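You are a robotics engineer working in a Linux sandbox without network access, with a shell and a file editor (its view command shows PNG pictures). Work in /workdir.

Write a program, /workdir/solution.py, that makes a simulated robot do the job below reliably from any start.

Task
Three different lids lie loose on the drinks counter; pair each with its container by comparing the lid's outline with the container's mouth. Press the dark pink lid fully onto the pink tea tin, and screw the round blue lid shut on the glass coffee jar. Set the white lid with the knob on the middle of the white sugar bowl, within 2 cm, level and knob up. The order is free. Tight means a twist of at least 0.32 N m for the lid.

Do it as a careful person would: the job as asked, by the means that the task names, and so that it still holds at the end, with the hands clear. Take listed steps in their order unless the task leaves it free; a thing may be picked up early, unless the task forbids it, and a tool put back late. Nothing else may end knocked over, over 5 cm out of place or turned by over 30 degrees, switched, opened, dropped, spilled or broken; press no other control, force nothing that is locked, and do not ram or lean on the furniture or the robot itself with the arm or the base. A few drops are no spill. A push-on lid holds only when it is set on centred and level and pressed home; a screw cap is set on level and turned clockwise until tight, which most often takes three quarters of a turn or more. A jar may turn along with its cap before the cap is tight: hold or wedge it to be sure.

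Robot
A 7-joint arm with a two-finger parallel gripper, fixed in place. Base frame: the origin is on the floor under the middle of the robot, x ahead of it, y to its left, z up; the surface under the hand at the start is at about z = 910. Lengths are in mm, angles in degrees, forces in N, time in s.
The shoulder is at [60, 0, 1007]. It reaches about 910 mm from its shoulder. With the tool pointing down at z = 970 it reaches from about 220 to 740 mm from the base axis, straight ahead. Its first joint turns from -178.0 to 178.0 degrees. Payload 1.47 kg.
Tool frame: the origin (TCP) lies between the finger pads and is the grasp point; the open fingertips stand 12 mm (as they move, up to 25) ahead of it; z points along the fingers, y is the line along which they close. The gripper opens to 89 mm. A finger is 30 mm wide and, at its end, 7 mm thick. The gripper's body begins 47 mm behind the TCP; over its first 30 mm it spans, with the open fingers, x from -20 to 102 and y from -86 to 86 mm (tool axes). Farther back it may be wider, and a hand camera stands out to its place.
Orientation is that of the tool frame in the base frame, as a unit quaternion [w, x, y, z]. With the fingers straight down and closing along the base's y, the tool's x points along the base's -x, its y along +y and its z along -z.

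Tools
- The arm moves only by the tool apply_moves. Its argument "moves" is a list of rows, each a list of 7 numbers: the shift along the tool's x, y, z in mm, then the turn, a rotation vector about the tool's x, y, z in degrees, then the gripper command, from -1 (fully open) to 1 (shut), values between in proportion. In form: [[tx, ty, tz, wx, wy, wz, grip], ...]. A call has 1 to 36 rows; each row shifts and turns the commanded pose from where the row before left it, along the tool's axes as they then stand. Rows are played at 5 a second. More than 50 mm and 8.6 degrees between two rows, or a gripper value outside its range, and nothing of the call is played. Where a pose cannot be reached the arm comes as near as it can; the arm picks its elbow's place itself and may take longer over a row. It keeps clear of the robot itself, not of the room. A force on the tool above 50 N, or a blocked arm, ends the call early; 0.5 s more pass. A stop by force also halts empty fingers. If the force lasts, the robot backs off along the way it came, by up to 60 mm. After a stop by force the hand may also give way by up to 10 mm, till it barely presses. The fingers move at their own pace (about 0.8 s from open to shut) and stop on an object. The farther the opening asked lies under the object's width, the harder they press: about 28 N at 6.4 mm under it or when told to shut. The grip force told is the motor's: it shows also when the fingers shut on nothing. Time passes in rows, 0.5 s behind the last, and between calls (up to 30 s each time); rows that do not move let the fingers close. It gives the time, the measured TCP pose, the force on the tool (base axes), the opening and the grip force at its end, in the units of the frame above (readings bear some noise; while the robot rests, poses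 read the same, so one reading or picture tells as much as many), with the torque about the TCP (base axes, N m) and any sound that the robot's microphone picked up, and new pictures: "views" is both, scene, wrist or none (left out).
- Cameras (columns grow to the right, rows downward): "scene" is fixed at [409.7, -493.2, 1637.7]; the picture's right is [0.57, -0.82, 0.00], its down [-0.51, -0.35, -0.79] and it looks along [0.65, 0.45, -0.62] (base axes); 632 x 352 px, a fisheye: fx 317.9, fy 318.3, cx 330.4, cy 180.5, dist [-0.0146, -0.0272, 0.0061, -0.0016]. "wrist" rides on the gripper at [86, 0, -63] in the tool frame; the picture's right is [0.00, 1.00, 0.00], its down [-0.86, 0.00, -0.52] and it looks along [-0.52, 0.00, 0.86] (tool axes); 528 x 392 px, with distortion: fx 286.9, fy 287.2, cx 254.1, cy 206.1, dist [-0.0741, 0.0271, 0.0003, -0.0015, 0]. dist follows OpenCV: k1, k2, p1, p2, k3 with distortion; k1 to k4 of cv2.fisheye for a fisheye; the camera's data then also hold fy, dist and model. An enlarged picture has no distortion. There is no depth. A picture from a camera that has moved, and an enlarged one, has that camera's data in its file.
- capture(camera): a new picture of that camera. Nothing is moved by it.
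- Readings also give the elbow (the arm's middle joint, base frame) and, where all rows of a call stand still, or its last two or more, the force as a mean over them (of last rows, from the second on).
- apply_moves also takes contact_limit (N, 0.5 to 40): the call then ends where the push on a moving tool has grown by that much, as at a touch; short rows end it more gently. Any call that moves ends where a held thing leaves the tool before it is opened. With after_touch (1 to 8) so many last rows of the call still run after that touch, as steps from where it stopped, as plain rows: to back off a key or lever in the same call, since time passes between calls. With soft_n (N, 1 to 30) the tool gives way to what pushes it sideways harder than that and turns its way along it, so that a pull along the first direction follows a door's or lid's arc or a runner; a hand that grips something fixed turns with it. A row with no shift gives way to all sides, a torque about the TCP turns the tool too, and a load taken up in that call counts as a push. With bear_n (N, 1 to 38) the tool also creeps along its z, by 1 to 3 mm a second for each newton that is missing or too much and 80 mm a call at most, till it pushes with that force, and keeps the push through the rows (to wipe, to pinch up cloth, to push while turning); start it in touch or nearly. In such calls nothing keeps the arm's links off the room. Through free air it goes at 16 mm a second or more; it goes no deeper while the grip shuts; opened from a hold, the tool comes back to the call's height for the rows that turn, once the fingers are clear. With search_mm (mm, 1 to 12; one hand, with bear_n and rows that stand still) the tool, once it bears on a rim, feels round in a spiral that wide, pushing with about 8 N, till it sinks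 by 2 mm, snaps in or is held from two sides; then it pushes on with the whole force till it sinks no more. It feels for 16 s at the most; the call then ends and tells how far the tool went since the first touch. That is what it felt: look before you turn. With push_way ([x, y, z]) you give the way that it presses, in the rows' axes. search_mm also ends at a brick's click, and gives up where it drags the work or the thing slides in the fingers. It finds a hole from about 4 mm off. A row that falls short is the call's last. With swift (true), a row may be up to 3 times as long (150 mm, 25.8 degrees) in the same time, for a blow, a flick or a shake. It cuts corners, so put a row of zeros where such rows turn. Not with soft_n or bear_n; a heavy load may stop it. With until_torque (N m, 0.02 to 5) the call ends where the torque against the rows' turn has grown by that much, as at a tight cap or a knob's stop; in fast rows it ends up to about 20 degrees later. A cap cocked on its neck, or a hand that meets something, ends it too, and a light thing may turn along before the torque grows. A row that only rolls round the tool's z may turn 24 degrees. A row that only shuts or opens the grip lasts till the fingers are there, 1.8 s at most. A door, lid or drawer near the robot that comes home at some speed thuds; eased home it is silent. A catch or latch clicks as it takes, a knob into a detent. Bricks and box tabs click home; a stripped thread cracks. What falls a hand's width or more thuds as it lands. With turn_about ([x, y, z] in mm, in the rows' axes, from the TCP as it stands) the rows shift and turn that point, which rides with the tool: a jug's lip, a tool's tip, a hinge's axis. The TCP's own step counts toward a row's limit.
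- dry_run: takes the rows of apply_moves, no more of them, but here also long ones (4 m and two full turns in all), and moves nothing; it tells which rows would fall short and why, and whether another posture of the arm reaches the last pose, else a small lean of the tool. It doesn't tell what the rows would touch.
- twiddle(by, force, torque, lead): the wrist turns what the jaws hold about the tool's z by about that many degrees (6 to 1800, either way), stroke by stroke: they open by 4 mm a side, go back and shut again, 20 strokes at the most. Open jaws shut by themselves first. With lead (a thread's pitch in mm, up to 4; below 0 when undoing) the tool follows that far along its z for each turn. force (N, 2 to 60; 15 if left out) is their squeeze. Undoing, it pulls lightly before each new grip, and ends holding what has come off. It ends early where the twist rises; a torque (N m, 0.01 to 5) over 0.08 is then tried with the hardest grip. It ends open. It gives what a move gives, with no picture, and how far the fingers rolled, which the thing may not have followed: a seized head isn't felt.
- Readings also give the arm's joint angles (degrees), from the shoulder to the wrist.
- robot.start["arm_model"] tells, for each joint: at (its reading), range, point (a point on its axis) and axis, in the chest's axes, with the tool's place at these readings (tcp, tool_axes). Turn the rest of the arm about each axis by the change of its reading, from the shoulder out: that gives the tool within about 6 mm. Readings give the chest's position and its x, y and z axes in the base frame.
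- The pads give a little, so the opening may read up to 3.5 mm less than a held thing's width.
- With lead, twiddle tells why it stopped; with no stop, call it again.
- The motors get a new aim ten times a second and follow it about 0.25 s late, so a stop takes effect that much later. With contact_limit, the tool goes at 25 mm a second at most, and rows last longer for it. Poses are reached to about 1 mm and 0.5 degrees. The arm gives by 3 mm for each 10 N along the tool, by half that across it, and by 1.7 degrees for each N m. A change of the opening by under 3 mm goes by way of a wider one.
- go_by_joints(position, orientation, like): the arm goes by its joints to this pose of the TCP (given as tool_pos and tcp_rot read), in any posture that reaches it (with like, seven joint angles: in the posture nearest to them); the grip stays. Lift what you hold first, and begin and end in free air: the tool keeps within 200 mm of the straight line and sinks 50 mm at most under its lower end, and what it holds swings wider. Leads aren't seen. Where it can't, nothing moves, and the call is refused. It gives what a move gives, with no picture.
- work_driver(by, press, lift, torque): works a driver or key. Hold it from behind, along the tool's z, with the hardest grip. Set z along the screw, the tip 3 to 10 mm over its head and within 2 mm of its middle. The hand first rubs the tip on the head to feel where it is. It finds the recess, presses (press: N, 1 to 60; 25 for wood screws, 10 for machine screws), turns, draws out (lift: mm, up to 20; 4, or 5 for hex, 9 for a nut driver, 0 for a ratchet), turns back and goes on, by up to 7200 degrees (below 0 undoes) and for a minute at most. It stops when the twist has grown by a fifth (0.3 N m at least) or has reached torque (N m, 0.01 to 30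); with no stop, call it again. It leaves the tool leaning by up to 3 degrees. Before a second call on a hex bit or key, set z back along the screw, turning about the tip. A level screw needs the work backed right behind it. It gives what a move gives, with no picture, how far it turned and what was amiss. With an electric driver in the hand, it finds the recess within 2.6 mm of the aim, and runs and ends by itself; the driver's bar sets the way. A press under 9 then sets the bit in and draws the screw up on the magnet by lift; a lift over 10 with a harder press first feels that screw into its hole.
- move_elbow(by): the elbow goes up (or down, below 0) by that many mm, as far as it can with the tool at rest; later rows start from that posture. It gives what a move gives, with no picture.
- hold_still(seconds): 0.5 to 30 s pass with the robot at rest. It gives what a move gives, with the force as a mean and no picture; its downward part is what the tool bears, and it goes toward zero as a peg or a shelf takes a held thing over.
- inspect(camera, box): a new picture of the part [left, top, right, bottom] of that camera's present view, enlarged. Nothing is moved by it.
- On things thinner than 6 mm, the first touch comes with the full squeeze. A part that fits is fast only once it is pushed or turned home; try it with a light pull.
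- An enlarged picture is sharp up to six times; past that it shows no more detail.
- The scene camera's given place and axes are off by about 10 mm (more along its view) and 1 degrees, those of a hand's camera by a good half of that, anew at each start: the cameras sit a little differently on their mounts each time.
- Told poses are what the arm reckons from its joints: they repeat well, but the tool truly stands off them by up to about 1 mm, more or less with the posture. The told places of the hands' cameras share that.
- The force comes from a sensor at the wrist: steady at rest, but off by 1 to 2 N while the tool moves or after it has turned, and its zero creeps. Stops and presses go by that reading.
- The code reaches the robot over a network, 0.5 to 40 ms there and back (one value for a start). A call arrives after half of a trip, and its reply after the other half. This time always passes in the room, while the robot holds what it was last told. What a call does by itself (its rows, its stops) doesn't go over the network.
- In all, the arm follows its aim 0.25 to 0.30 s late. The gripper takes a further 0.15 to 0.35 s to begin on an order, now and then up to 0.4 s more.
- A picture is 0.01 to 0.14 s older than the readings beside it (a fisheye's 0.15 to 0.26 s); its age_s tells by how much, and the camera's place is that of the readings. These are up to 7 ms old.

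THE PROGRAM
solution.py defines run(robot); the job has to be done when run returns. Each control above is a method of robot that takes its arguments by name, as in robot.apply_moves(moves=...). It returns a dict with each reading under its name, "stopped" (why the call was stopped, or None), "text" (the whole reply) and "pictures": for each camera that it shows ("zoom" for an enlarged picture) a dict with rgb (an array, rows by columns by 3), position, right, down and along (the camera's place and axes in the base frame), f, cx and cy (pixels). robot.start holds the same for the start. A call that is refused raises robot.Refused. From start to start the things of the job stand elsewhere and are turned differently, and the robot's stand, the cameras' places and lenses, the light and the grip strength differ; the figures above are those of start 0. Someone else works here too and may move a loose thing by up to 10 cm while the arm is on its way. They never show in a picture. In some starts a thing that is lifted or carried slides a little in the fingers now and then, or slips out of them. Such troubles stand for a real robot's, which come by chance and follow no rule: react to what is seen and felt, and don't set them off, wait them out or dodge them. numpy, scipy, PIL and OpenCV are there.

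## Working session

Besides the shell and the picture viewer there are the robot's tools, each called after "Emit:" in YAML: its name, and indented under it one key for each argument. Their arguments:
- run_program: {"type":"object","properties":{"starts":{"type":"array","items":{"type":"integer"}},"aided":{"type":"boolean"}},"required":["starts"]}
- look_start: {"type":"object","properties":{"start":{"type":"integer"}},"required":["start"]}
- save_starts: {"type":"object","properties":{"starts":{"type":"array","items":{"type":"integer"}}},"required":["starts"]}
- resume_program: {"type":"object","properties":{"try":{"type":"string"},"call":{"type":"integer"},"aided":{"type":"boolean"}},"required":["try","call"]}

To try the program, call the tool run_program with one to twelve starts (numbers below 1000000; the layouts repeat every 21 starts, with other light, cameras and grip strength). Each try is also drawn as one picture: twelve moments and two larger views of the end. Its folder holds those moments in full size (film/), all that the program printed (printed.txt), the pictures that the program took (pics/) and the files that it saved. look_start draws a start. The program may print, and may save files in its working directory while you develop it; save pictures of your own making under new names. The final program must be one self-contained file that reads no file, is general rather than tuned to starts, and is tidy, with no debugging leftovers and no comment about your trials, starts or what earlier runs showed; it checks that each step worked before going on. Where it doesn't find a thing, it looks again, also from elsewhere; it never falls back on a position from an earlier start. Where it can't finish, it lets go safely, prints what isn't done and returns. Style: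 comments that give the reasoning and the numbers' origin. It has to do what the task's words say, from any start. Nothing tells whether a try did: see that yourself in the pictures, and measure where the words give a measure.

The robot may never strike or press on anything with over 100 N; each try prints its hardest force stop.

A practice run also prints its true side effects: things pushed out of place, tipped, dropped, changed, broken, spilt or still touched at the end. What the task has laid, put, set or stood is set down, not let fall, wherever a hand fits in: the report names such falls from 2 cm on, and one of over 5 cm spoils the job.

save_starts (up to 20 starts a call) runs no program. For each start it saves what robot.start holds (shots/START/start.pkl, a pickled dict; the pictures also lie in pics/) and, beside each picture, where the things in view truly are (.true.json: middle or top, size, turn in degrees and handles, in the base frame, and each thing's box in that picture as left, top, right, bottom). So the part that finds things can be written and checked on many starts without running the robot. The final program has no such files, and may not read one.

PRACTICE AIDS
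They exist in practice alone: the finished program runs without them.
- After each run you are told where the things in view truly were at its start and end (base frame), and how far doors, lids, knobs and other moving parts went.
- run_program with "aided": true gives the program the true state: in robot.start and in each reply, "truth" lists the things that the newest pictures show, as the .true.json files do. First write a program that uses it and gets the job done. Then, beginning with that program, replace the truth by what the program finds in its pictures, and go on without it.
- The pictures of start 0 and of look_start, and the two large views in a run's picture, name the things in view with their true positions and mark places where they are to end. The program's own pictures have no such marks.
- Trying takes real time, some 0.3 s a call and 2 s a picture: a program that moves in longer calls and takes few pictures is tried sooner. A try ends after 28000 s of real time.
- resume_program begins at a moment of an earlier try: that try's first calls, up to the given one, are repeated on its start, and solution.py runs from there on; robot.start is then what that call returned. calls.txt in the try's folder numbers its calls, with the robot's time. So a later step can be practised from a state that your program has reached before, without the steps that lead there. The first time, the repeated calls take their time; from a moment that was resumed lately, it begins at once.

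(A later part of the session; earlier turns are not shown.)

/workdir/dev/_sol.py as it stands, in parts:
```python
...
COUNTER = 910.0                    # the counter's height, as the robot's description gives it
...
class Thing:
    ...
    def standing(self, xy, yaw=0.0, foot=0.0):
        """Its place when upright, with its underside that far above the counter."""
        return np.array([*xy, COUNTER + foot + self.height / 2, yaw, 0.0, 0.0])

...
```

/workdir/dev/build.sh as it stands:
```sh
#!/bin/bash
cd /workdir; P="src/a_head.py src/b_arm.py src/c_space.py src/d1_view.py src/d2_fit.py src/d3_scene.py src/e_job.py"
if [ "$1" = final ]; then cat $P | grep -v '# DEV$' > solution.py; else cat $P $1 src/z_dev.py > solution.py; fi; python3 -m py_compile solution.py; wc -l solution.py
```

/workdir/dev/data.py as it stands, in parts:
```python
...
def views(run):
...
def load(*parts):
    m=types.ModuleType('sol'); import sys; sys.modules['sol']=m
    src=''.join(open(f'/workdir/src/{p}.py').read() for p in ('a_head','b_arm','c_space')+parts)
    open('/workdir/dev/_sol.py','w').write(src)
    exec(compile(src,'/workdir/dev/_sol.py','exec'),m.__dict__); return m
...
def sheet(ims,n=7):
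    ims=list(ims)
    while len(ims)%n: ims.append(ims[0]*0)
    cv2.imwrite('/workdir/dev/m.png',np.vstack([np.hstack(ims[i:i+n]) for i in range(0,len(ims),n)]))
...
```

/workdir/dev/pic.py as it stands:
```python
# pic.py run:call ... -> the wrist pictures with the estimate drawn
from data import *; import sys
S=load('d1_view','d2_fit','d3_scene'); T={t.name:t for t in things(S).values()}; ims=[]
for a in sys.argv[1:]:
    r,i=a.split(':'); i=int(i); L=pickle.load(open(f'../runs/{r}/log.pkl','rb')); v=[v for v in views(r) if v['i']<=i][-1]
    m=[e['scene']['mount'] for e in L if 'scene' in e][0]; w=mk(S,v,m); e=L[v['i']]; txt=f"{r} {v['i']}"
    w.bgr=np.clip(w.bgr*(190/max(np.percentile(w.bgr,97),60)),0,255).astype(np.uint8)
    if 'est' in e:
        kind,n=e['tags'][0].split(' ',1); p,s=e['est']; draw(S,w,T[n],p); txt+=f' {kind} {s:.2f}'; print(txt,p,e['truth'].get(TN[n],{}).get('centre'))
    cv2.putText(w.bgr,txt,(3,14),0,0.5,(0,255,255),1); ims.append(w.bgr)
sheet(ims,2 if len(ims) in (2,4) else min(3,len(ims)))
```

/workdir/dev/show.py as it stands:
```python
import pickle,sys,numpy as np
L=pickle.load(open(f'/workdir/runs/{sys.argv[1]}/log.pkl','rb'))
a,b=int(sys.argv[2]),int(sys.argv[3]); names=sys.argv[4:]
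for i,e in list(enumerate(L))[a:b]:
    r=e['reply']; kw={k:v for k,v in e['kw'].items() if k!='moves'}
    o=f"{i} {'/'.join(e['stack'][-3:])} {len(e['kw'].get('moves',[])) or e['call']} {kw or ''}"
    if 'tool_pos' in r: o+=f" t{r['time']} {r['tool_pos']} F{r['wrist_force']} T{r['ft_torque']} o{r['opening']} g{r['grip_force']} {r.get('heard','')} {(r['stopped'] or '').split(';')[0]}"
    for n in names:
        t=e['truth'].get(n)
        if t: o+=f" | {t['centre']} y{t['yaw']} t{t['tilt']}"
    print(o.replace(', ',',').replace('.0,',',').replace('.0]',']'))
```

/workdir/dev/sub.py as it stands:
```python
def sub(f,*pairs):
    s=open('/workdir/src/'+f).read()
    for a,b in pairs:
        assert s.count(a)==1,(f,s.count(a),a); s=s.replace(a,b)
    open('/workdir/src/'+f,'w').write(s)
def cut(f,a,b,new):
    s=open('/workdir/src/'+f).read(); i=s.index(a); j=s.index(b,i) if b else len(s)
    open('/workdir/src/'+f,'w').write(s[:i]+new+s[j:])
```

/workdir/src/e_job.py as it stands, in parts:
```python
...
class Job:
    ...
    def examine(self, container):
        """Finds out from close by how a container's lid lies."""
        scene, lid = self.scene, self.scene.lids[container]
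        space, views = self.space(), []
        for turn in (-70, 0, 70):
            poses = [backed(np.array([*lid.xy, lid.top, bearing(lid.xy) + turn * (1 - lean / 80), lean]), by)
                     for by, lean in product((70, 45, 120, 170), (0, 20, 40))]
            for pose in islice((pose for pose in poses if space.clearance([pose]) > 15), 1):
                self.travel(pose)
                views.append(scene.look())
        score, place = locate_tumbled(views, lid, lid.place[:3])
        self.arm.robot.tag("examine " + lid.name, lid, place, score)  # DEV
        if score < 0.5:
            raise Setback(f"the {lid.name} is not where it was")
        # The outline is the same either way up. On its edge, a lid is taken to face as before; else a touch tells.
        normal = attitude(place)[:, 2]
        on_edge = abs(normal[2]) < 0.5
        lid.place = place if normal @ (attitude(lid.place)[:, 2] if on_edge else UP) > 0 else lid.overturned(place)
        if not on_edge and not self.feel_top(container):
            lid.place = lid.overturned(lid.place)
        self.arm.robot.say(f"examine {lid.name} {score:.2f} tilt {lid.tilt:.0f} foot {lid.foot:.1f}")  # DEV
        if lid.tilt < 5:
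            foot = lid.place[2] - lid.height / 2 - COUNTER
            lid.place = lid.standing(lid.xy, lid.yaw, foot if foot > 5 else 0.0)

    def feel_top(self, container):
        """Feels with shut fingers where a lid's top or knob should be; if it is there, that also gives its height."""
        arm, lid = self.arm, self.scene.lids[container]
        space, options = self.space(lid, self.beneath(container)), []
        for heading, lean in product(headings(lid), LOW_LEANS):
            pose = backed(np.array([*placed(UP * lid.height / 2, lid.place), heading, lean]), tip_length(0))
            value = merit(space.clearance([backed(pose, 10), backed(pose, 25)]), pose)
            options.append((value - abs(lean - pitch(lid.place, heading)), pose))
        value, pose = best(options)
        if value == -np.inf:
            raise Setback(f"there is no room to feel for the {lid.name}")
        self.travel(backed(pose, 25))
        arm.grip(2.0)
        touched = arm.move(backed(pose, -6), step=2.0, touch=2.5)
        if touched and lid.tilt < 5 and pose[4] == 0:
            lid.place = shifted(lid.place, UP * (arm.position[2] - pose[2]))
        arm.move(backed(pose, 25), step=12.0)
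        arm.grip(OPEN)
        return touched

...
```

Emit:
run_program:
  starts: [9,14,18]
  aided: true

```text
start 9: the program ran to its end; ended at 247 s after 130 calls; force stops 0; side effects: none; picture: runs/037_start9/film.png
truly, at the start (base frame, mm): tea tin middle [687.0, 374.0, 966.0], turned 136.0 degrees; sugar bowl lid middle [289.0, 508.0, 928.0], turned -15.0 degrees; sugar bowl middle [430.0, 385.0, 942.0], turned -58.0 degrees; coffee jar middle [638.0, 540.0, 991.0], turned -162.0 degrees; lid middle [321.0, 264.0, 923.0], turned 135.0 degrees; lid middle [448.0, 194.0, 919.0], turned 135.0 degrees
truly, at the end (base frame, mm): tea tin middle [687.0, 374.0, 966.0], turned 136.0 degrees; sugar bowl lid middle [485.0, 374.0, 986.0], turned 103.0 degrees; sugar bowl middle [484.0, 375.0, 942.0], turned -56.0 degrees; coffee jar middle [638.0, 540.0, 991.0], turned -162.0 degrees; paper cup middle [137.0, 533.0, 965.0], turned -25.0 degrees; lid middle [321.0, 264.0, 923.0], turned 135.0 degrees
truly, parts that move: kitchen scale tare button slides from 0 (shut) to 2 (open) mm: -0 at the start, -0 to -0 on the way, -0 at the end
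Setback: the sugar bowl is not where it was
@31; Setback: HOOK white lid -35.0 72.0 0
@66; examine white lid 0.96 tilt 4 foot 1.8; sink white lid -0.3; Not done: the tea tin is not closed
Not done: the coffee jar is not closed
cpu 47

start 14: the program ran to its end; ended at 315 s after 166 calls; force stops 0; side effects: none; picture: runs/037_start14/film.png
truly, at the start (base frame, mm): tea tin middle [634.0, 286.0, 966.0], turned 28.0 degrees; sugar bowl lid middle [221.0, 499.0, 928.0], turned 33.0 degrees; sugar bowl middle [327.0, 398.0, 942.0], turned -94.0 degrees; coffee jar middle [567.0, 382.0, 991.0], turned 7.0 degrees; paper cup middle [57.0, 537.0, 965.0], turned -25.0 degrees; lid middle [241.0, 268.0, 923.0], turned 135.0 degrees; water jug middle [340.0, 622.0, 1015.0], turned -65.0 degrees
truly, at the end (base frame, mm): tea tin middle [634.0, 286.0, 966.0], turned 28.0 degrees; sugar bowl lid middle [328.0, 398.0, 986.0], turned 160.0 degrees; sugar bowl middle [327.0, 398.0, 942.0], turned -94.0 degrees; coffee jar middle [567.0, 382.0, 991.0], turned 7.0 degrees; lid middle [241.0, 268.0, 923.0], turned 135.0 degrees; paper cup middle [57.0, 537.0, 965.0], turned -25.0 degrees
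truly, parts that move: third wall cupboard cupboard door turns from 0 (shut) to 94 (open) degrees: 0 at the start, 0 to 0 on the way, 0 at the end; kitchen scale tare button slides from 0 (shut) to 2 (open) mm: -0 at the start, -0 to -0 on the way, -0 at the end; spray bottle trigger turns from 0 (shut) to 20 (open) degrees: -0 at the start, -0 to -0 on the way, -0 at the end
Setback: HOOK white lid -35.0 72.0 0
@44; examine white lid 1.00 tilt 9 foot 1.3; Setback: the white lid is not where it was
@78; examine white lid 1.00 tilt 7 foot 1.2; examine white lid 1.00 tilt 0 foot -0.4; sink white lid 0.5; Not done: the tea tin is not closed
Not done: the coffee jar is not closed
cpu 58

start 18: the program ran to its end; ended at 257 s after 136 calls; force stops 0; side effects: none; picture: runs/037_start18/film.png
truly, at the start (base frame, mm): tea tin middle [25.0, -707.0, 966.0], turned 171.0 degrees; sugar bowl lid middle [417.0, -335.0, 928.0], turned 175.0 degrees; sugar bowl middle [291.0, -565.0, 942.0], turned -47.0 degrees; coffee jar middle [439.0, -511.0, 991.0], turned -68.0 degrees; lid middle [297.0, -360.0, 923.0], turned 0.0 degrees; lid middle [157.0, -400.0, 919.0], turned 0.0 degrees
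truly, at the end (base frame, mm): tea tin middle [25.0, -707.0, 966.0], turned 171.0 degrees; sugar bowl lid middle [316.0, -494.0, 986.0], turned -80.0 degrees; sugar bowl middle [315.0, -493.0, 942.0], turned -50.0 degrees; coffee jar middle [439.0, -511.0, 991.0], turned -68.0 degrees
truly, parts that move: kitchen scale tare button slides from 0 (shut) to 2 (open) mm: -0 at the start, -0 to -0 on the way, -0 at the end; left drinks counter cupboard door turns from 0 (shut) to 94 (open) degrees: 0 at the start, 0 to 0 on the way, 0 at the end; spray bottle trigger turns from 0 (shut) to 20 (open) degrees: -0 at the start, -0 to -0 on the way, -0 at the end
Setback: the sugar bowl is not where it was
@31; Setback: HOOK white lid -35.0 72.0 0
@69; examine white lid 1.00 tilt 0 foot -0.2; sink white lid 0.4; Not done: the tea tin is not closed
Not done: the coffee jar is not closed
cpu 52
```

```bash
cd /workdir && python3 dev/show.py 037_start14 58 80 'sugar bowl lid' | cut -c1-90,150-230 | grep -v untw; cd dev; python3 pic.py 037_start14:66 037_start14:68 037_start14:70
```

```text
58 survey/look_from/look capture {'camera': 'wrist'} | [239,583,928] y-18.0 t0
59 look_from/swing/move 4  t106.8 [387.2,-40.8,1329.3] F[0.1,-0.1,0] T[0.01,0.02,0.01] o88
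60 survey/look_from/look capture {'camera': 'wrist'} | [239,583,928] y-18.0 t0
61 look_from/swing/move 29  t113.3 [151.6,317.6,1330.4] F[0.1,0.1,0] T[-0.01,0.02,0] o88.8
62 survey/look_from/look capture {'camera': 'wrist'} | [239,583,928] y-18.0 t0
63 travel/swing/move 10  t125.0 [164.9,366.1,1150.5] F[0.2,0.1,-0.1] T[-0.02,0.04,-0.02] o
64 travel/swing/move 2  t126.0 [150.9,370.1,1150.8] F[0.2,0.1,-0.1] T[-0.01,0.05,-0.02] o8
65 examine/travel/move 17  t130.2 [198.8,568.3,1057.7] F[0,0.1,-0.2] T[-0.01,0,-0.01] o88.
66 make_ready/examine/look capture {'camera': 'wrist'} | [239,583,928] y-18.0 t0
67 examine/travel/move 10  t133.1 [224.2,539.3,998.8] F[0,0.1,0.1] T[-0.03,0.01,0] o88.8 g
68 make_ready/examine/look capture {'camera': 'wrist'} | [239,583,928] y-18.0 t0
69 examine/travel/move 7  t135.3 [251.4,539.3,999.2] F[-0.1,0.1,0.1] T[-0.02,-0.01,-0.01] 
70 make_ready/examine/look capture {'camera': 'wrist'} | [239,583,928] y-18.0 t0
71 feel_top/travel/move 27  t142.3 [228.6,568.5,993.2] F[0.1,0.5,0.4] T[-0.06,0,0] o88.8 g
72 examine/feel_top/grip 2  t144.3 [228.8,568.5,993.1] F[-0.1,0.5,0.5] T[-0.07,-0.01,0] o1
73 examine/feel_top/move 17 {'contact_limit': 2.5} t147.7 [234.3,573.6,972.1] F[0.2,0,0.1]the tool changed by as much as was asked | [239,584,928] y-18.0 t0
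74 examine/feel_top/move 3  t148.8 [229.9,567.4,994.1] F[0.1,-0.1,0] T[0.03,0.02,0] o1.5 g
75 examine/feel_top/grip 2  t151.0 [229.8,567.6,993.3] F[0.1,0,-0.2] T[0.02,0.01,0] o88.8 
76 hover/travel/move 2  t152.5 [227.6,567.3,1001.5] F[0.2,0,-0.1] T[0.01,0.03,-0.01] o88.8
77 hover/refine/look capture {'camera': 'wrist'} | [239,584,928] y-18.0 t0
78 run/let_go/tare hold_still {'seconds': 0.5} t153.6 [227.7,567.2,1001.5] F[0.1,-0.1,-0.1
79 let_go/release/grip 2  t154.6 [227.7,567.2,1001.5] F[0.2,0,0.1] T[0.01,0.04,-0.01] o88.
037_start14 70 examine 1.00 [240.54 581.4  929.09   1.32   5.36   7.01] [239.0, 583.0, 928.0]
```

View /workdir/dev/m.png

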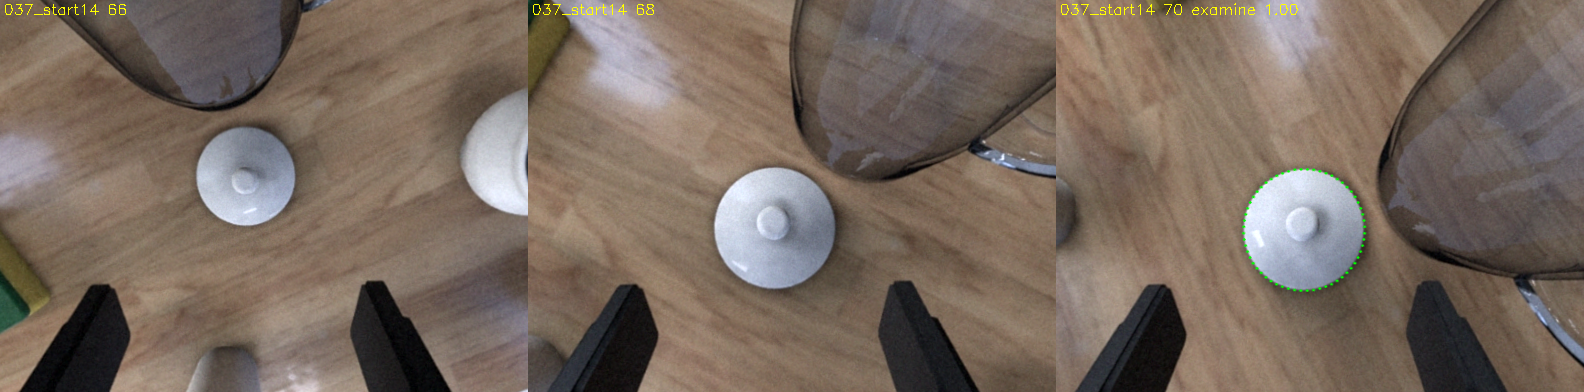

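```bash
cd /workdir/dev; python3 pic.py 037_start14:77
```

```text
037_start14 77 refine 0.49 [237.49 583.3  929.09   1.32   5.36   7.01] [239.0, 584.0, 928.0]
```

View /workdir/dev/m.png

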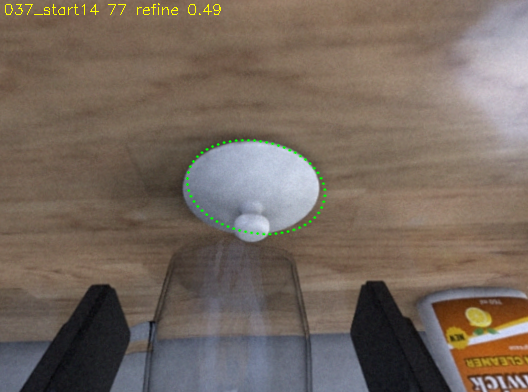

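```bash
cd /workdir/dev && python3 - <<'E'
from sub import *
sub('e_job.py',("""        if not on_edge and not self.feel_top(container):
""","""        # Seen from above, a small tilt is uncertain; but on the counter, a lid tilts only if it is propped up.
        raised = lid.place[2] - lid.height / 2 - COUNTER
        if lid.tilt < (5 if raised > 5 else 20):
            lid.place = lid.standing(lid.xy, lid.yaw, raised if raised > 5 else 0.0)
        if not on_edge and not self.feel_top(container):
"""),
("""        if lid.tilt < 5:
            foot = lid.place[2] - lid.height / 2 - COUNTER
            lid.place = lid.standing(lid.xy, lid.yaw, foot if foot > 5 else 0.0)
""",""),
("if touched and lid.tilt < 5 and pose[4] == 0:","if touched and lid.foot > 1 and lid.tilt == pose[4] == 0:"))
E
cd ..; dev/build.sh
```

```text
1584 solution.py
```

Emit:
run_program:
  starts: [86,87,88,89,90,91,92,93,94,96,98,99]
  aided: true

```text
start 86: the program ran to its end; ended at 410 s after 257 calls; force stops 0; side effects: none; picture: runs/038_start86/film.png
truly, at the start (base frame, mm): tea tin middle [523.0, 351.0, 966.0], turned -130.0 degrees; sugar bowl lid middle [180.0, 449.0, 928.0], turned -179.0 degrees; sugar bowl middle [325.0, 394.0, 942.0], turned 34.0 degrees; coffee jar middle [523.0, 614.0, 991.0], turned 11.0 degrees; paper cup middle [1.0, 538.0, 965.0], turned -25.0 degrees; lid middle [185.0, 269.0, 923.0], turned 135.0 degrees; water jug middle [283.0, 623.0, 1015.0], turned -65.0 degrees; lid middle [312.0, 199.0, 919.0], turned 135.0 degrees
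truly, at the end (base frame, mm): tea tin middle [522.0, 351.0, 966.0], turned -130.0 degrees; sugar bowl lid middle [325.0, 394.0, 986.0], turned 162.0 degrees; sugar bowl middle [325.0, 394.0, 942.0], turned 34.0 degrees; coffee jar middle [522.0, 615.0, 991.0], turned 9.0 degrees; kitchen scale tare button middle [523.0, 21.0, 929.0], slid to -0.0 (shut 0.0, open 2.0)
truly, parts that move: third wall cupboard cupboard door turns from 0 (shut) to 94 (open) degrees: 0 at the start, 0 to 0 on the way, 0 at the end; kitchen scale tare button slides from 0 (shut) to 2 (open) mm: -0 at the start, -0 to -0 on the way, -0 at the end; spray bottle trigger turns from 0 (shut) to 20 (open) degrees: -0 at the start, -0 to -0 on the way, -0 at the end
sink white lid 0.3; sink pink lid 1.8; press 2.2 14/0 snap; sink blue lid 3.4; screw 3.3 ; screw 1.9 ; screw 0.6 17 26 32 36 46; cpu 74

start 87: the program ran to its end; ended at 417 s after 255 calls; force stops 0; side effects: none; picture: runs/038_start87/film.png
truly, at the start (base frame, mm): tea tin middle [718.0, 148.0, 966.0], turned -106.0 degrees; sugar bowl lid middle [284.0, 178.0, 928.0], turned -162.0 degrees; sugar bowl middle [417.0, 301.0, 942.0], turned 20.0 degrees; coffee jar middle [715.0, 411.0, 991.0], turned 138.0 degrees; lid middle [420.0, 89.0, 923.0], turned 135.0 degrees; lid middle [547.0, 18.0, 919.0], turned 135.0 degrees
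truly, at the end (base frame, mm): tea tin middle [718.0, 148.0, 966.0], turned -106.0 degrees; sugar bowl lid middle [418.0, 302.0, 986.0], turned 156.0 degrees; sugar bowl middle [417.0, 301.0, 942.0], turned 20.0 degrees; coffee jar middle [716.0, 414.0, 991.0], turned 136.0 degrees
truly, parts that move: spray bottle trigger turns from 0 (shut) to 20 (open) degrees: -0 at the start, -0 to -0 on the way, -0 at the end; second wall cupboard cupboard door turns from 0 (shut) to 94 (open) degrees: 0 at the start, 0 to 0 on the way, 0 at the end; kitchen scale tare button slides from 0 (shut) to 2 (open) mm: -0 at the start, -0 to -0 on the way, -0 at the end; left drinks counter cupboard door turns from 0 (shut) to 94 (open) degrees: 0 at the start, 0 to 0 on the way, 0 at the end
sink white lid 0.8; sink pink lid 0.7; press 1.8 -29/20 snap; sink blue lid 3.3; screw 3.1 ; screw 1.6 ; screw 0.5 17 23 33 38 41 48; cpu 72

start 88: the program ran to its end; ended at 372 s after 232 calls; force stops 0; side effects: none; picture: runs/038_start88/film.png
truly, at the start (base frame, mm): tea tin middle [488.0, 498.0, 966.0], turned -32.0 degrees; sugar bowl lid middle [132.0, 580.0, 928.0], turned 140.0 degrees; sugar bowl middle [29.0, 671.0, 942.0], turned 137.0 degrees; coffee jar middle [242.0, 658.0, 991.0], turned -144.0 degrees; lid middle [170.0, 396.0, 919.0], turned 135.0 degrees; kitchen scale middle [332.0, 332.0, 919.0], turned -45.0 degrees; kitchen scale tare button middle [310.0, 233.0, 929.0], slid to -0.0 (shut 0.0, open 2.0); lid middle [42.0, 467.0, 923.0], turned 135.0 degrees
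truly, at the end (base frame, mm): tea tin middle [488.0, 498.0, 966.0], turned -32.0 degrees; sugar bowl lid middle [29.0, 671.0, 986.0], turned 150.0 degrees; sugar bowl middle [29.0, 671.0, 942.0], turned 137.0 degrees; coffee jar middle [239.0, 660.0, 991.0], turned -147.0 degrees; lid middle [239.0, 660.0, 1064.0], turned -141.0 degrees; kitchen scale tare button middle [310.0, 233.0, 929.0], slid to -0.0 (shut 0.0, open 2.0); kitchen scale middle [332.0, 332.0, 919.0], turned -45.0 degrees
truly, parts that move: kitchen scale tare button slides from 0 (shut) to 2 (open) mm: -0 at the start, -0 to -0 on the way, -0 at the end
sink white lid 0.2; sink pink lid 2.4; press 2.1 8/10 snap; sink blue lid 3.3; screw 3.5 ; screw 2.0 ; screw 0.7 17 27 32 40 45; cpu 57

start 89: the program ran to its end; ended at 403 s after 246 calls; force stops 0; side effects: none; picture: runs/038_start89/film.png
truly, at the start (base frame, mm): tea tin middle [810.0, 116.0, 966.0], turned -76.0 degrees; sugar bowl lid middle [293.0, 175.0, 928.0], turned -176.0 degrees; sugar bowl middle [382.0, 274.0, 942.0], turned -125.0 degrees; coffee jar middle [575.0, 303.0, 991.0], turned 35.0 degrees; paper cup middle [168.0, 352.0, 965.0], turned -25.0 degrees; lid middle [352.0, 83.0, 923.0], turned 135.0 degrees; water jug middle [451.0, 437.0, 1015.0], turned -65.0 degrees
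truly, at the end (base frame, mm): tea tin middle [810.0, 115.0, 966.0], turned -75.0 degrees; sugar bowl lid middle [455.0, 246.0, 986.0], turned 29.0 degrees; sugar bowl middle [456.0, 246.0, 942.0], turned -127.0 degrees; coffee jar middle [575.0, 303.0, 991.0], turned 28.0 degrees
truly, parts that move: second wall cupboard cupboard door turns from 0 (shut) to 94 (open) degrees: 0 at the start, 0 to 0 on the way, 0 at the end; kitchen scale tare button slides from 0 (shut) to 2 (open) mm: -0 at the start, -0 to -0 on the way, -0 at the end; left drinks counter cupboard door turns from 0 (shut) to 94 (open) degrees: 0 at the start, 0 to 0 on the way, 0 at the end
Setback: the sugar bowl is not where it was
@31; sink pink lid -0.5; press 0.8 6/30 snap; sink blue lid 2.5; screw 2.4 ; screw 1.1 ; screw -0.4 14 24 32 40 45; sink white lid -0.7; cpu 71

start 90: the program ran to its end; ended at 546 s after 311 calls; force stops 0; side effects: none; picture: runs/038_start90/film.png
truly, at the start (base frame, mm): tea tin middle [483.0, 431.0, 966.0], turned -4.0 degrees; sugar bowl lid middle [144.0, 506.0, 928.0], turned -28.0 degrees; sugar bowl middle [210.0, 397.0, 942.0], turned -13.0 degrees; coffee jar middle [523.0, 551.0, 991.0], turned -140.0 degrees; lid middle [182.0, 267.0, 923.0], turned 135.0 degrees; paper cup middle [-1.0, 536.0, 965.0], turned -25.0 degrees; lid middle [310.0, 197.0, 919.0], turned 135.0 degrees
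truly, at the end (base frame, mm): tea tin middle [482.0, 429.0, 966.0], turned -4.0 degrees; sugar bowl lid middle [249.0, 429.0, 986.0], turned 32.0 degrees; sugar bowl middle [249.0, 429.0, 942.0], turned -12.0 degrees; coffee jar middle [521.0, 549.0, 991.0], turned -156.0 degrees
truly, parts that move: third wall cupboard cupboard door turns from 0 (shut) to 94 (open) degrees: 0 at the start, 0 to 0 on the way, 0 at the end; kitchen scale tare button slides from 0 (shut) to 2 (open) mm: -0 at the start, -0 to -0 on the way, -0 at the end
Setback: the sugar bowl is not where it was
@30; sink pink lid 1.9; press 2.1 40/20 snap; sink blue lid 3.7; screw 3.4 11 12 12 11 12 12; screw 1.9 11; screw 0.5 13 26 22 39 41 45; sink white lid 0.9; Setback: the coffee jar touched something or slipped on its way
@262; cpu 104

start 91: the program ran to its end; ended at 418 s after 258 calls; force stops 0; side effects: none; picture: runs/038_start91/film.png
truly, at the start (base frame, mm): tea tin middle [582.0, 268.0, 966.0], turned -28.0 degrees; sugar bowl lid middle [269.0, 213.0, 928.0], turned 91.0 degrees; sugar bowl middle [395.0, 291.0, 942.0], turned 141.0 degrees; coffee jar middle [726.0, 295.0, 991.0], turned -93.0 degrees; lid middle [418.0, 91.0, 923.0], turned 135.0 degrees; lid middle [545.0, 21.0, 919.0], turned 135.0 degrees; paper cup middle [234.0, 360.0, 965.0], turned -25.0 degrees
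truly, at the end (base frame, mm): tea tin middle [581.0, 268.0, 966.0], turned -28.0 degrees; sugar bowl lid middle [395.0, 291.0, 986.0], turned 71.0 degrees; sugar bowl middle [395.0, 291.0, 942.0], turned 141.0 degrees; coffee jar middle [723.0, 295.0, 991.0], turned -100.0 degrees
truly, parts that move: second wall cupboard cupboard door turns from 0 (shut) to 94 (open) degrees: 0 at the start, 0 to 0 on the way, 0 at the end; kitchen scale tare button slides from 0 (shut) to 2 (open) mm: -0 at the start, -0 to -0 on the way, -0 at the end
sink white lid 0.0; sink pink lid 1.7; press 1.7 35/0 snap; sink blue lid 21.2; F1 cop[17.  0.]; sink blue lid 2.3; screw 3.1 11; screw 1.9 ; screw 0.4 14 23 34 29 45; cpu 73

start 92: the program ran to its end; ended at 407 s after 255 calls; force stops 0; side effects: none; picture: runs/038_start92/film.png
truly, at the start (base frame, mm): tea tin middle [445.0, 250.0, 966.0], turned 49.0 degrees; sugar bowl lid middle [124.0, 433.0, 928.0], turned 156.0 degrees; sugar bowl middle [371.0, 441.0, 942.0], turned 34.0 degrees; coffee jar middle [551.0, 439.0, 991.0], turned 164.0 degrees; lid middle [320.0, 207.0, 919.0], turned 135.0 degrees; lid middle [193.0, 278.0, 923.0], turned 135.0 degrees; kitchen scale middle [544.0, 120.0, 919.0], turned -45.0 degrees; kitchen scale tare button middle [523.0, 21.0, 929.0], slid to -0.0 (shut 0.0, open 2.0)
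truly, at the end (base frame, mm): tea tin middle [444.0, 249.0, 966.0], turned 49.0 degrees; sugar bowl lid middle [370.0, 441.0, 986.0], turned 129.0 degrees; sugar bowl middle [371.0, 441.0, 942.0], turned 34.0 degrees; coffee jar middle [550.0, 440.0, 991.0], turned 163.0 degrees; lid middle [444.0, 249.0, 1017.0], turned -131.0 degrees; kitchen scale tare button middle [523.0, 21.0, 929.0], slid to -0.0 (shut 0.0, open 2.0)
truly, parts that move: kitchen scale tare button slides from 0 (shut) to 2 (open) mm: -0 at the start, -0 to -0 on the way, -0 at the end; third wall cupboard cupboard door turns from 0 (shut) to 94 (open) degrees: 0 at the start, 0 to 0 on the way, 0 at the end
sink white lid -0.0; sink pink lid 1.2; press 2.1 16/0 snap; sink blue lid 3.0; screw 3.3 ; screw 2.1 ; screw 0.6 15 22 30 35 42; cpu 75

start 93: the program ran to its end; ended at 447 s after 266 calls; force stops 0; side effects: none; picture: runs/038_start93/film.png
truly, at the start (base frame, mm): tea tin middle [687.0, 374.0, 966.0], turned 136.0 degrees; sugar bowl lid middle [289.0, 508.0, 928.0], turned -15.0 degrees; sugar bowl middle [430.0, 385.0, 942.0], turned -58.0 degrees; coffee jar middle [638.0, 540.0, 991.0], turned -163.0 degrees; lid middle [321.0, 264.0, 923.0], turned 135.0 degrees; lid middle [448.0, 194.0, 919.0], turned 135.0 degrees
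truly, at the end (base frame, mm): tea tin middle [687.0, 374.0, 966.0], turned 136.0 degrees; sugar bowl lid middle [430.0, 385.0, 986.0], turned -64.0 degrees; sugar bowl middle [430.0, 385.0, 942.0], turned -58.0 degrees; coffee jar middle [640.0, 540.0, 991.0], turned -167.0 degrees; kitchen scale tare button middle [593.0, -50.0, 929.0], slid to -0.0 (shut 0.0, open 2.0)
truly, parts that move: kitchen scale tare button slides from 0 (shut) to 2 (open) mm: -0 at the start, -0 to -0 on the way, -0 at the end
sink white lid 1.0; sink pink lid 2.7; press 2.8 15/30 snap; sink blue lid 25.3; F-0 cop[  3. -10.]; sink blue lid 5.1; screw 3.8 ; screw 2.5 ; screw 1.1 17 24 29 35 41 33 48; cpu 73

start 94: the program ran to its end; ended at 459 s after 275 calls; force stops 0; side effects: none; picture: runs/038_start94/film.png
truly, at the start (base frame, mm): tea tin middle [597.0, 175.0, 966.0], turned -42.0 degrees; sugar bowl lid middle [282.0, 319.0, 928.0], turned -176.0 degrees; sugar bowl middle [505.0, 304.0, 942.0], turned 23.0 degrees; coffee jar middle [677.0, 298.0, 991.0], turned -52.0 degrees; lid middle [518.0, 119.0, 919.0], turned 135.0 degrees; lid middle [390.0, 190.0, 923.0], turned 135.0 degrees
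truly, at the end (base frame, mm): tea tin middle [596.0, 175.0, 966.0], turned -42.0 degrees; sugar bowl lid middle [510.0, 360.0, 986.0], turned -100.0 degrees; sugar bowl middle [510.0, 360.0, 942.0], turned 24.0 degrees; coffee jar middle [680.0, 300.0, 991.0], turned -54.0 degrees; lid middle [596.0, 175.0, 1017.0], turned 138.0 degrees
truly, parts that move: kitchen scale tare button slides from 0 (shut) to 2 (open) mm: -0 at the start, -0 to -0 on the way, -0 at the end
Setback: the sugar bowl is not where it was
@31; sink pink lid 1.5; press 2.1 30/10 snap; sink blue lid 3.6; screw 3.5 ; screw 2.0 ; screw 0.8 17 29 33 39 43; sink white lid 0.5; cpu 86

start 96: the program ran to its end; ended at 610 s after 408 calls; force stops 0; side effects: none; picture: runs/038_start96/film.png
truly, at the start (base frame, mm): tea tin middle [549.0, -248.0, 966.0], turned -17.0 degrees; sugar bowl lid middle [645.0, 93.0, 928.0], turned -39.0 degrees; sugar bowl middle [698.0, -15.0, 942.0], turned -112.0 degrees; coffee jar middle [688.0, -395.0, 991.0], turned 137.0 degrees; lid middle [540.0, -31.0, 923.0], turned 45.0 degrees; lid middle [469.0, -158.0, 919.0], turned 45.0 degrees
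truly, at the end (base frame, mm): tea tin middle [548.0, -248.0, 966.0], turned -18.0 degrees; sugar bowl lid middle [637.0, -76.0, 986.0], turned -40.0 degrees; sugar bowl middle [637.0, -75.0, 942.0], turned -113.0 degrees; coffee jar middle [608.0, -167.0, 991.0], turned 131.0 degrees; lid middle [608.0, -167.0, 1064.0], turned -7.0 degrees
truly, parts that move: kitchen scale tare button slides from 0 (shut) to 2 (open) mm: -0 at the start, -0 to -0 on the way, -0 at the end; left drinks counter cupboard door turns from 0 (shut) to 94 (open) degrees: 0 at the start, 0 to 0 on the way, 0 at the end
back: there is no way to carry the coffee jar
@139; sink pink lid 14.3; F-1 cop[10. 50.]; sink pink lid 1.0; press 2.6 9/0 snap; Setback: there is no way to carry the coffee jar
@202; sink blue lid 2.5; screw 3.4 ; screw 2.3 ; screw 0.9 16 26 31 36 35 42; Setback: there is no way to carry the coffee jar
@324; Setback: there is no way to carry the coffee jar
@337; Setback: there is no way to carry the coffee jar
@348; Setback: there is no way to carry the coffee jar
@359; Setback: there is no way to carry the coffee jar
@372; Setback: there is no way to carry the coffee jar
@385; Setback: there is no way to carry the coffee jar
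@396; Not done: the coffee jar is not back in its place
cpu 148

start 98: the program ran to its end; ended at 468 s after 284 calls; force stops 0; side effects: none; picture: runs/038_start98/film.png
truly, at the start (base frame, mm): tea tin middle [634.0, 286.0, 966.0], turned 28.0 degrees; sugar bowl lid middle [221.0, 499.0, 928.0], turned 33.0 degrees; sugar bowl middle [327.0, 398.0, 942.0], turned -94.0 degrees; coffee jar middle [567.0, 382.0, 991.0], turned 7.0 degrees; lid middle [241.0, 268.0, 923.0], turned 135.0 degrees; paper cup middle [57.0, 537.0, 965.0], turned -25.0 degrees
truly, at the end (base frame, mm): tea tin middle [633.0, 286.0, 966.0], turned 29.0 degrees; sugar bowl lid middle [321.0, 330.0, 986.0], turned -19.0 degrees; sugar bowl middle [321.0, 330.0, 942.0], turned -95.0 degrees; coffee jar middle [570.0, 381.0, 991.0], turned 3.0 degrees; kitchen scale tare button middle [523.0, 21.0, 929.0], slid to -0.0 (shut 0.0, open 2.0)
truly, parts that move: third wall cupboard cupboard door turns from 0 (shut) to 94 (open) degrees: 0 at the start, 0 to 0 on the way, 0 at the end; kitchen scale tare button slides from 0 (shut) to 2 (open) mm: -0 at the start, -0 to -0 on the way, -0 at the end; spray bottle trigger turns from 0 (shut) to 20 (open) degrees: -0 at the start, -0 to -0 on the way, -0 at the end
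Setback: the sugar bowl is not where it was
@30; sink pink lid 1.4; press 1.2 1/10 snap; sink blue lid 3.5; screw 2.3 ; screw 1.1 ; screw -0.3 19 28 30 36 41 44; sink white lid 0.1; cpu 95

start 99: the program ran to its end; ended at 447 s after 269 calls; force stops 0; side effects: none; picture: runs/038_start99/film.png
truly, at the start (base frame, mm): tea tin middle [588.0, -351.0, 966.0], turned 58.0 degrees; sugar bowl lid middle [634.0, 92.0, 928.0], turned 52.0 degrees; sugar bowl middle [720.0, -246.0, 942.0], turned 117.0 degrees; coffee jar middle [712.0, -444.0, 991.0], turned -103.0 degrees; lid middle [470.0, -159.0, 919.0], turned 45.0 degrees; kitchen scale tare button middle [233.0, -310.0, 929.0], slid to -0.0 (shut 0.0, open 2.0); kitchen scale middle [332.0, -332.0, 919.0], turned -135.0 degrees; lid middle [541.0, -32.0, 923.0], turned 45.0 degrees
truly, at the end (base frame, mm): tea tin middle [588.0, -351.0, 966.0], turned 58.0 degrees; sugar bowl lid middle [771.0, -180.0, 986.0], turned 29.0 degrees; sugar bowl middle [770.0, -179.0, 942.0], turned 118.0 degrees; coffee jar middle [711.0, -443.0, 991.0], turned -114.0 degrees; kitchen scale tare button middle [233.0, -310.0, 929.0], slid to -0.0 (shut 0.0, open 2.0)
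truly, parts that move: kitchen scale tare button slides from 0 (shut) to 2 (open) mm: -0 at the start, -0 to -0 on the way, -0 at the end
Setback: the sugar bowl is not where it was
@29; sink pink lid 2.2; press 2.5 2/10 snap; sink blue lid 3.3; screw 3.7 ; screw 2.3 ; screw 0.9 13 22 35 38 38 42; sink white lid 1.3; cpu 82
```

```bash
cd /workdir && grep -v '^ *$' runs/038_start96/printed.txt | head -4 | cut -c1-300; cat dev/replay.py dev/maps.py; python3 dev/show.py 038_start96 75 128 'coffee jar' | grep -v 'look_from\|untw' | cut -c1-250
```

```text
Setback: the white lid is not to be seen
@22; Setback: the tea tin is not to be seen
@34; Setback: the coffee jar is not to be seen
@45; Setback: the sugar bowl is not where it was
from data import *
S=load('d1_view','d2_fit','d3_scene','e_job')
def job_at(run,i):
    L=pickle.load(open(f'../runs/{run}/log.pkl','rb'))
    d=[e['scene'] for e in L[:i+1] if 'scene' in e][-1]
    r=[e['reply'] for e in L[:i+1] if 'tool_pos' in e['reply']][-1]
    J=S.Job(types.SimpleNamespace(start=r)); sc=J.scene
    sc.mount=d['mount']; sc.clutter=cv2.imdecode(d['clutter'],-1).astype(float); sc.counter=cv2.imdecode(d['wood'],-1)>0
    for t in (*sc.lids,*sc.lids.values()): t.place=d['places'].get(t.name)
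    return J,L
from data import *; import sys
S=load('d1_view','d2_fit','d3_scene'); ims=[]; T={t.name:t for t in things(S).values()}
allv=sys.argv[1]=='all'
for r in [p.split('/')[-1] for a in sys.argv[2:] for p in sorted(glob.glob('../runs/'+a+'*'))]:
    L=pickle.load(open(f'../runs/{r}/log.pkl','rb')); E=[(i,e) for i,e in enumerate(L) if 'scene' in e]
    for i,e in E if allv else E[:1]:
        d=e['scene']; H=cv2.imdecode(d['clutter'],-1).astype(float); wood=cv2.imdecode(d['wood'],-1)>0
        for n,p in d['places'].items(): T[n].place=p; H=np.maximum(H,S.footprint(T[n])*(T[n].top-910))
        im=cv2.applyColorMap(np.uint8(np.clip(H*.85,0,255)),cv2.COLORMAP_TURBO); im[H==0]=0; im[wood&(H==0)]=(90,120,150)
        for n,k in e['truth'].items():
            if 'size' in k and 'door' not in n: y,x=S.cells(k['centre']); cv2.circle(im,(int(x),int(y)),2,(255,255,255),-1)
            if n=='water jug' and i==E[0][0]: print(r,k)
        b=S.bearing(S.MAP[wood][S.radius(S.MAP[wood]).argmin()]); A=cv2.getRotationMatrix2D((192,210),b+90,1.6); A[:,2]+=[170-192,300-210]
        im=cv2.warpAffine(im,A,(400,250),flags=0); cv2.putText(im,f'{r[9:]} {i}',(3,243),0,.5,(255,255,255)); ims.append(im)
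sheet(ims,4)
75 let_go/release/grip 2  t123.4 [320,-202.9,1330.3] F[-1.5,1.8,0] T[-0.21,-0.12,-0.06] o88.9 g0.0   | [688,-395,991] y137.0 t0
76 let_go/release/move 2  t124.3 [320,-202.9,1330.3] F[-1.4,2,-0.1] T[-0.24,-0.12,-0.07] o88.9 g0.1   | [688,-395,991] y137.0 t0
85 run/let_go/tare hold_still {'seconds': 0.5} t138.2 [403.8,29.7,1375.1] F[-1.7,2.2,0.9] T[-0.21,0,-0.31] o88.9 g0.2   | [688,-395,991] y137.0 t0
86 let_go/release/grip 2  t139.1 [403.8,29.7,1375.1] F[-1.6,2.3,0.9] T[-0.21,0.02,-0.33] o88.9 g0.2   | [688,-395,991] y137.0 t0
87 let_go/release/move 2  t140.1 [403.8,29.7,1375.1] F[-1.7,2.4,1.2] T[-0.22,0.04,-0.34] o88.9 g0.1   | [688,-395,991] y137.0 t0
98 travel/swing/move 9  t157.4 [316.2,-283.4,1150.5] F[-0.5,1.7,-1.1] T[-0.31,-0.04,0.01] o88.9 g0.0   | [688,-395,991] y137.0 t0
99 travel/swing/move 8  t159.7 [437.5,-48.4,1150.3] F[-1.2,1.8,-0.9] T[-0.33,-0.17,0] o88.9 g0.0   | [688,-395,991] y137.0 t0
100 hover/travel/move 11  t162.9 [636.3,-74,1020.3] F[-1.6,1.9,-1.1] T[-0.35,-0.22,0] o88.9 g0.1   | [688,-395,991] y137.0 t0
101 hover/refine/look capture {'camera': 'wrist'} | [688,-395,991] y137.0 t0
102 hover/travel/move 6  t164.8 [644.1,93.7,999.8] F[-1.2,2.1,-1.1] T[-0.38,-0.15,0.01] o88.9 g0.1   | [688,-395,991] y137.0 t0
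103 hover/refine/look capture {'camera': 'wrist'} | [688,-395,991] y137.0 t0
104 take/settle/move 2  t165.9 [644.3,93.5,990.3] F[-1,1.8,-1.1] T[-0.31,-0.13,0.01] o88.9 g0.1   | [688,-395,991] y137.0 t0
105 take/settle/move 2  t166.8 [643.7,94.9,989.4] F[-1.2,1.8,-0.8] T[-0.33,-0.16,0] o88.9 g0.0   | [688,-395,991] y137.0 t0
106 set_on/take/move 8 {'contact_limit': 5.0} t169.0 [644.2,95.2,954.8] F[0.3,0.2,0.1] T[-0.04,0.06,0] o88.9 g0.1   | [688,-395,991] y137.0 t0
107 set_on/take/tare hold_still {'seconds': 0.5} t170.0 [644.2,95.3,955] F[0.5,0.3,0.2] T[-0.04,0.07,0.01] o88.9 g0.1   | [688,-395,991] y137.0 t0
108 set_on/take/grip 2  t171.9 [644.2,95.2,955] F[0.2,0.3,0.1] T[-0.07,0.05,0] o19.4 g26.0   | [688,-395,991] y137.0 t0
109 close/set_on/move 2  t172.9 [643.9,95.1,979.4] F[-0.1,0.3,-0.6] T[-0.04,-0.01,0] o19.4 g25.4   | [688,-395,991] y137.0 t0
110 set_on/travel/move 13  t176.3 [636.4,-73.3,1042.2] F[0,0.3,-0.9] T[-0.04,0,0.02] o19.4 g25.8   | [688,-395,991] y137.0 t0
111 set_on/in_hand/look capture {'camera': 'wrist'} | [688,-395,991] y137.0 t0
112 sink/settle/move 2  t177.4 [636.2,-73.2,1025.4] F[-0.1,0.2,-0.9] T[-0.03,-0.01,0] o19.4 g25.6   | [688,-395,991] y137.0 t0
113 sink/settle/move 2  t178.3 [637,-74.8,1025.3] F[-0.1,-0.1,-1.1] T[0.01,-0.02,0.01] o19.4 g25.4   | [688,-395,991] y137.0 t0
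114 set_on/sink/tare hold_still {'seconds': 0.5} t179.3 [636.9,-74.7,1025.3] F[-0.2,-0.3,-1] T[0.04,-0.03,0.01] o19.4 g26.3   | [688,-395,991] y137.0 t0
115 sink/lower/move 13 {'contact_limit': 3.0} t181.6 [636.7,-74.3,1013] F[0.5,0.3,0.2] T[-0.02,0.08,0] o19.4 g26.0  stopped in row 9: the force on the tool changed by as much as was asked | [688,-395,991] y137.0 t0
116 set_on/release/grip 2  t183.6 [636.6,-74.3,1013] F[0,0.1,0] T[-0.02,0,-0.01] o88.9 g0.2   | [688,-395,991] y137.0 t0
117 set_on/release/move 5  t185.2 [636.3,-74.1,1058.2] F[0.3,0.2,0.7] T[-0.01,0.05,0] o88.9 g0.1   | [688,-395,991] y137.0 t0
118 close/refine/look capture {'camera': 'wrist'} | [688,-395,991] y137.0 t0
119 survey/travel/move 10  t188.0 [436.8,-48.4,1150.1] F[0.1,0.1,0.4] T[-0.02,0.04,0] o88.9 g0.0   | [688,-395,991] y137.0 t0
```

```bash
cd /workdir && grep -v '^ *$' runs/038_start96/printed.txt | head -12 | cut -c1-200; cd dev; python3 maps.py all 038_start96 >/dev/null; cp m.png w0.png; python3 - <<'E'
from data import *
S=load('d1_view','d2_fit','d3_scene')
L=pickle.load(open('../runs/038_start96/log.pkl','rb')); m=[e['scene']['mount'] for e in L if 'scene' in e][0]; print(m)
V=[v for v in views('038_start96') if 0<v['i']<22]
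sheet([cv2.resize(v['pic']['rgb'][...,::-1],(396,294)) for v in V],5)
E
```

```text
Setback: the white lid is not to be seen
@22; Setback: the tea tin is not to be seen
@34; Setback: the coffee jar is not to be seen
@45; Setback: the sugar bowl is not where it was
@62; Setback: the tea tin is not to be seen
@74; Setback: there is no way to carry the coffee jar
@85; sink white lid -0.3; Setback: the tea tin is not to be seen
@128; Setback: there is no way to carry the coffee jar
@139; sink pink lid 14.3; F-1 cop[10. 50.]; sink pink lid 1.0; press 2.6 9/0 snap; Setback: there is no way to carry the coffee jar
@202; sink blue lid 2.5; screw 3.4 ; screw 2.3 ; screw 0.9 16 26 31 36 35 42; Setback: there is no way to carry the coffee jar
@324; Setback: there is no way to carry the coffee jar
@337; Setback: there is no way to carry the coffee jar
[-1.16 -3.2   7.   -0.42 -0.07  0.4 ]
```

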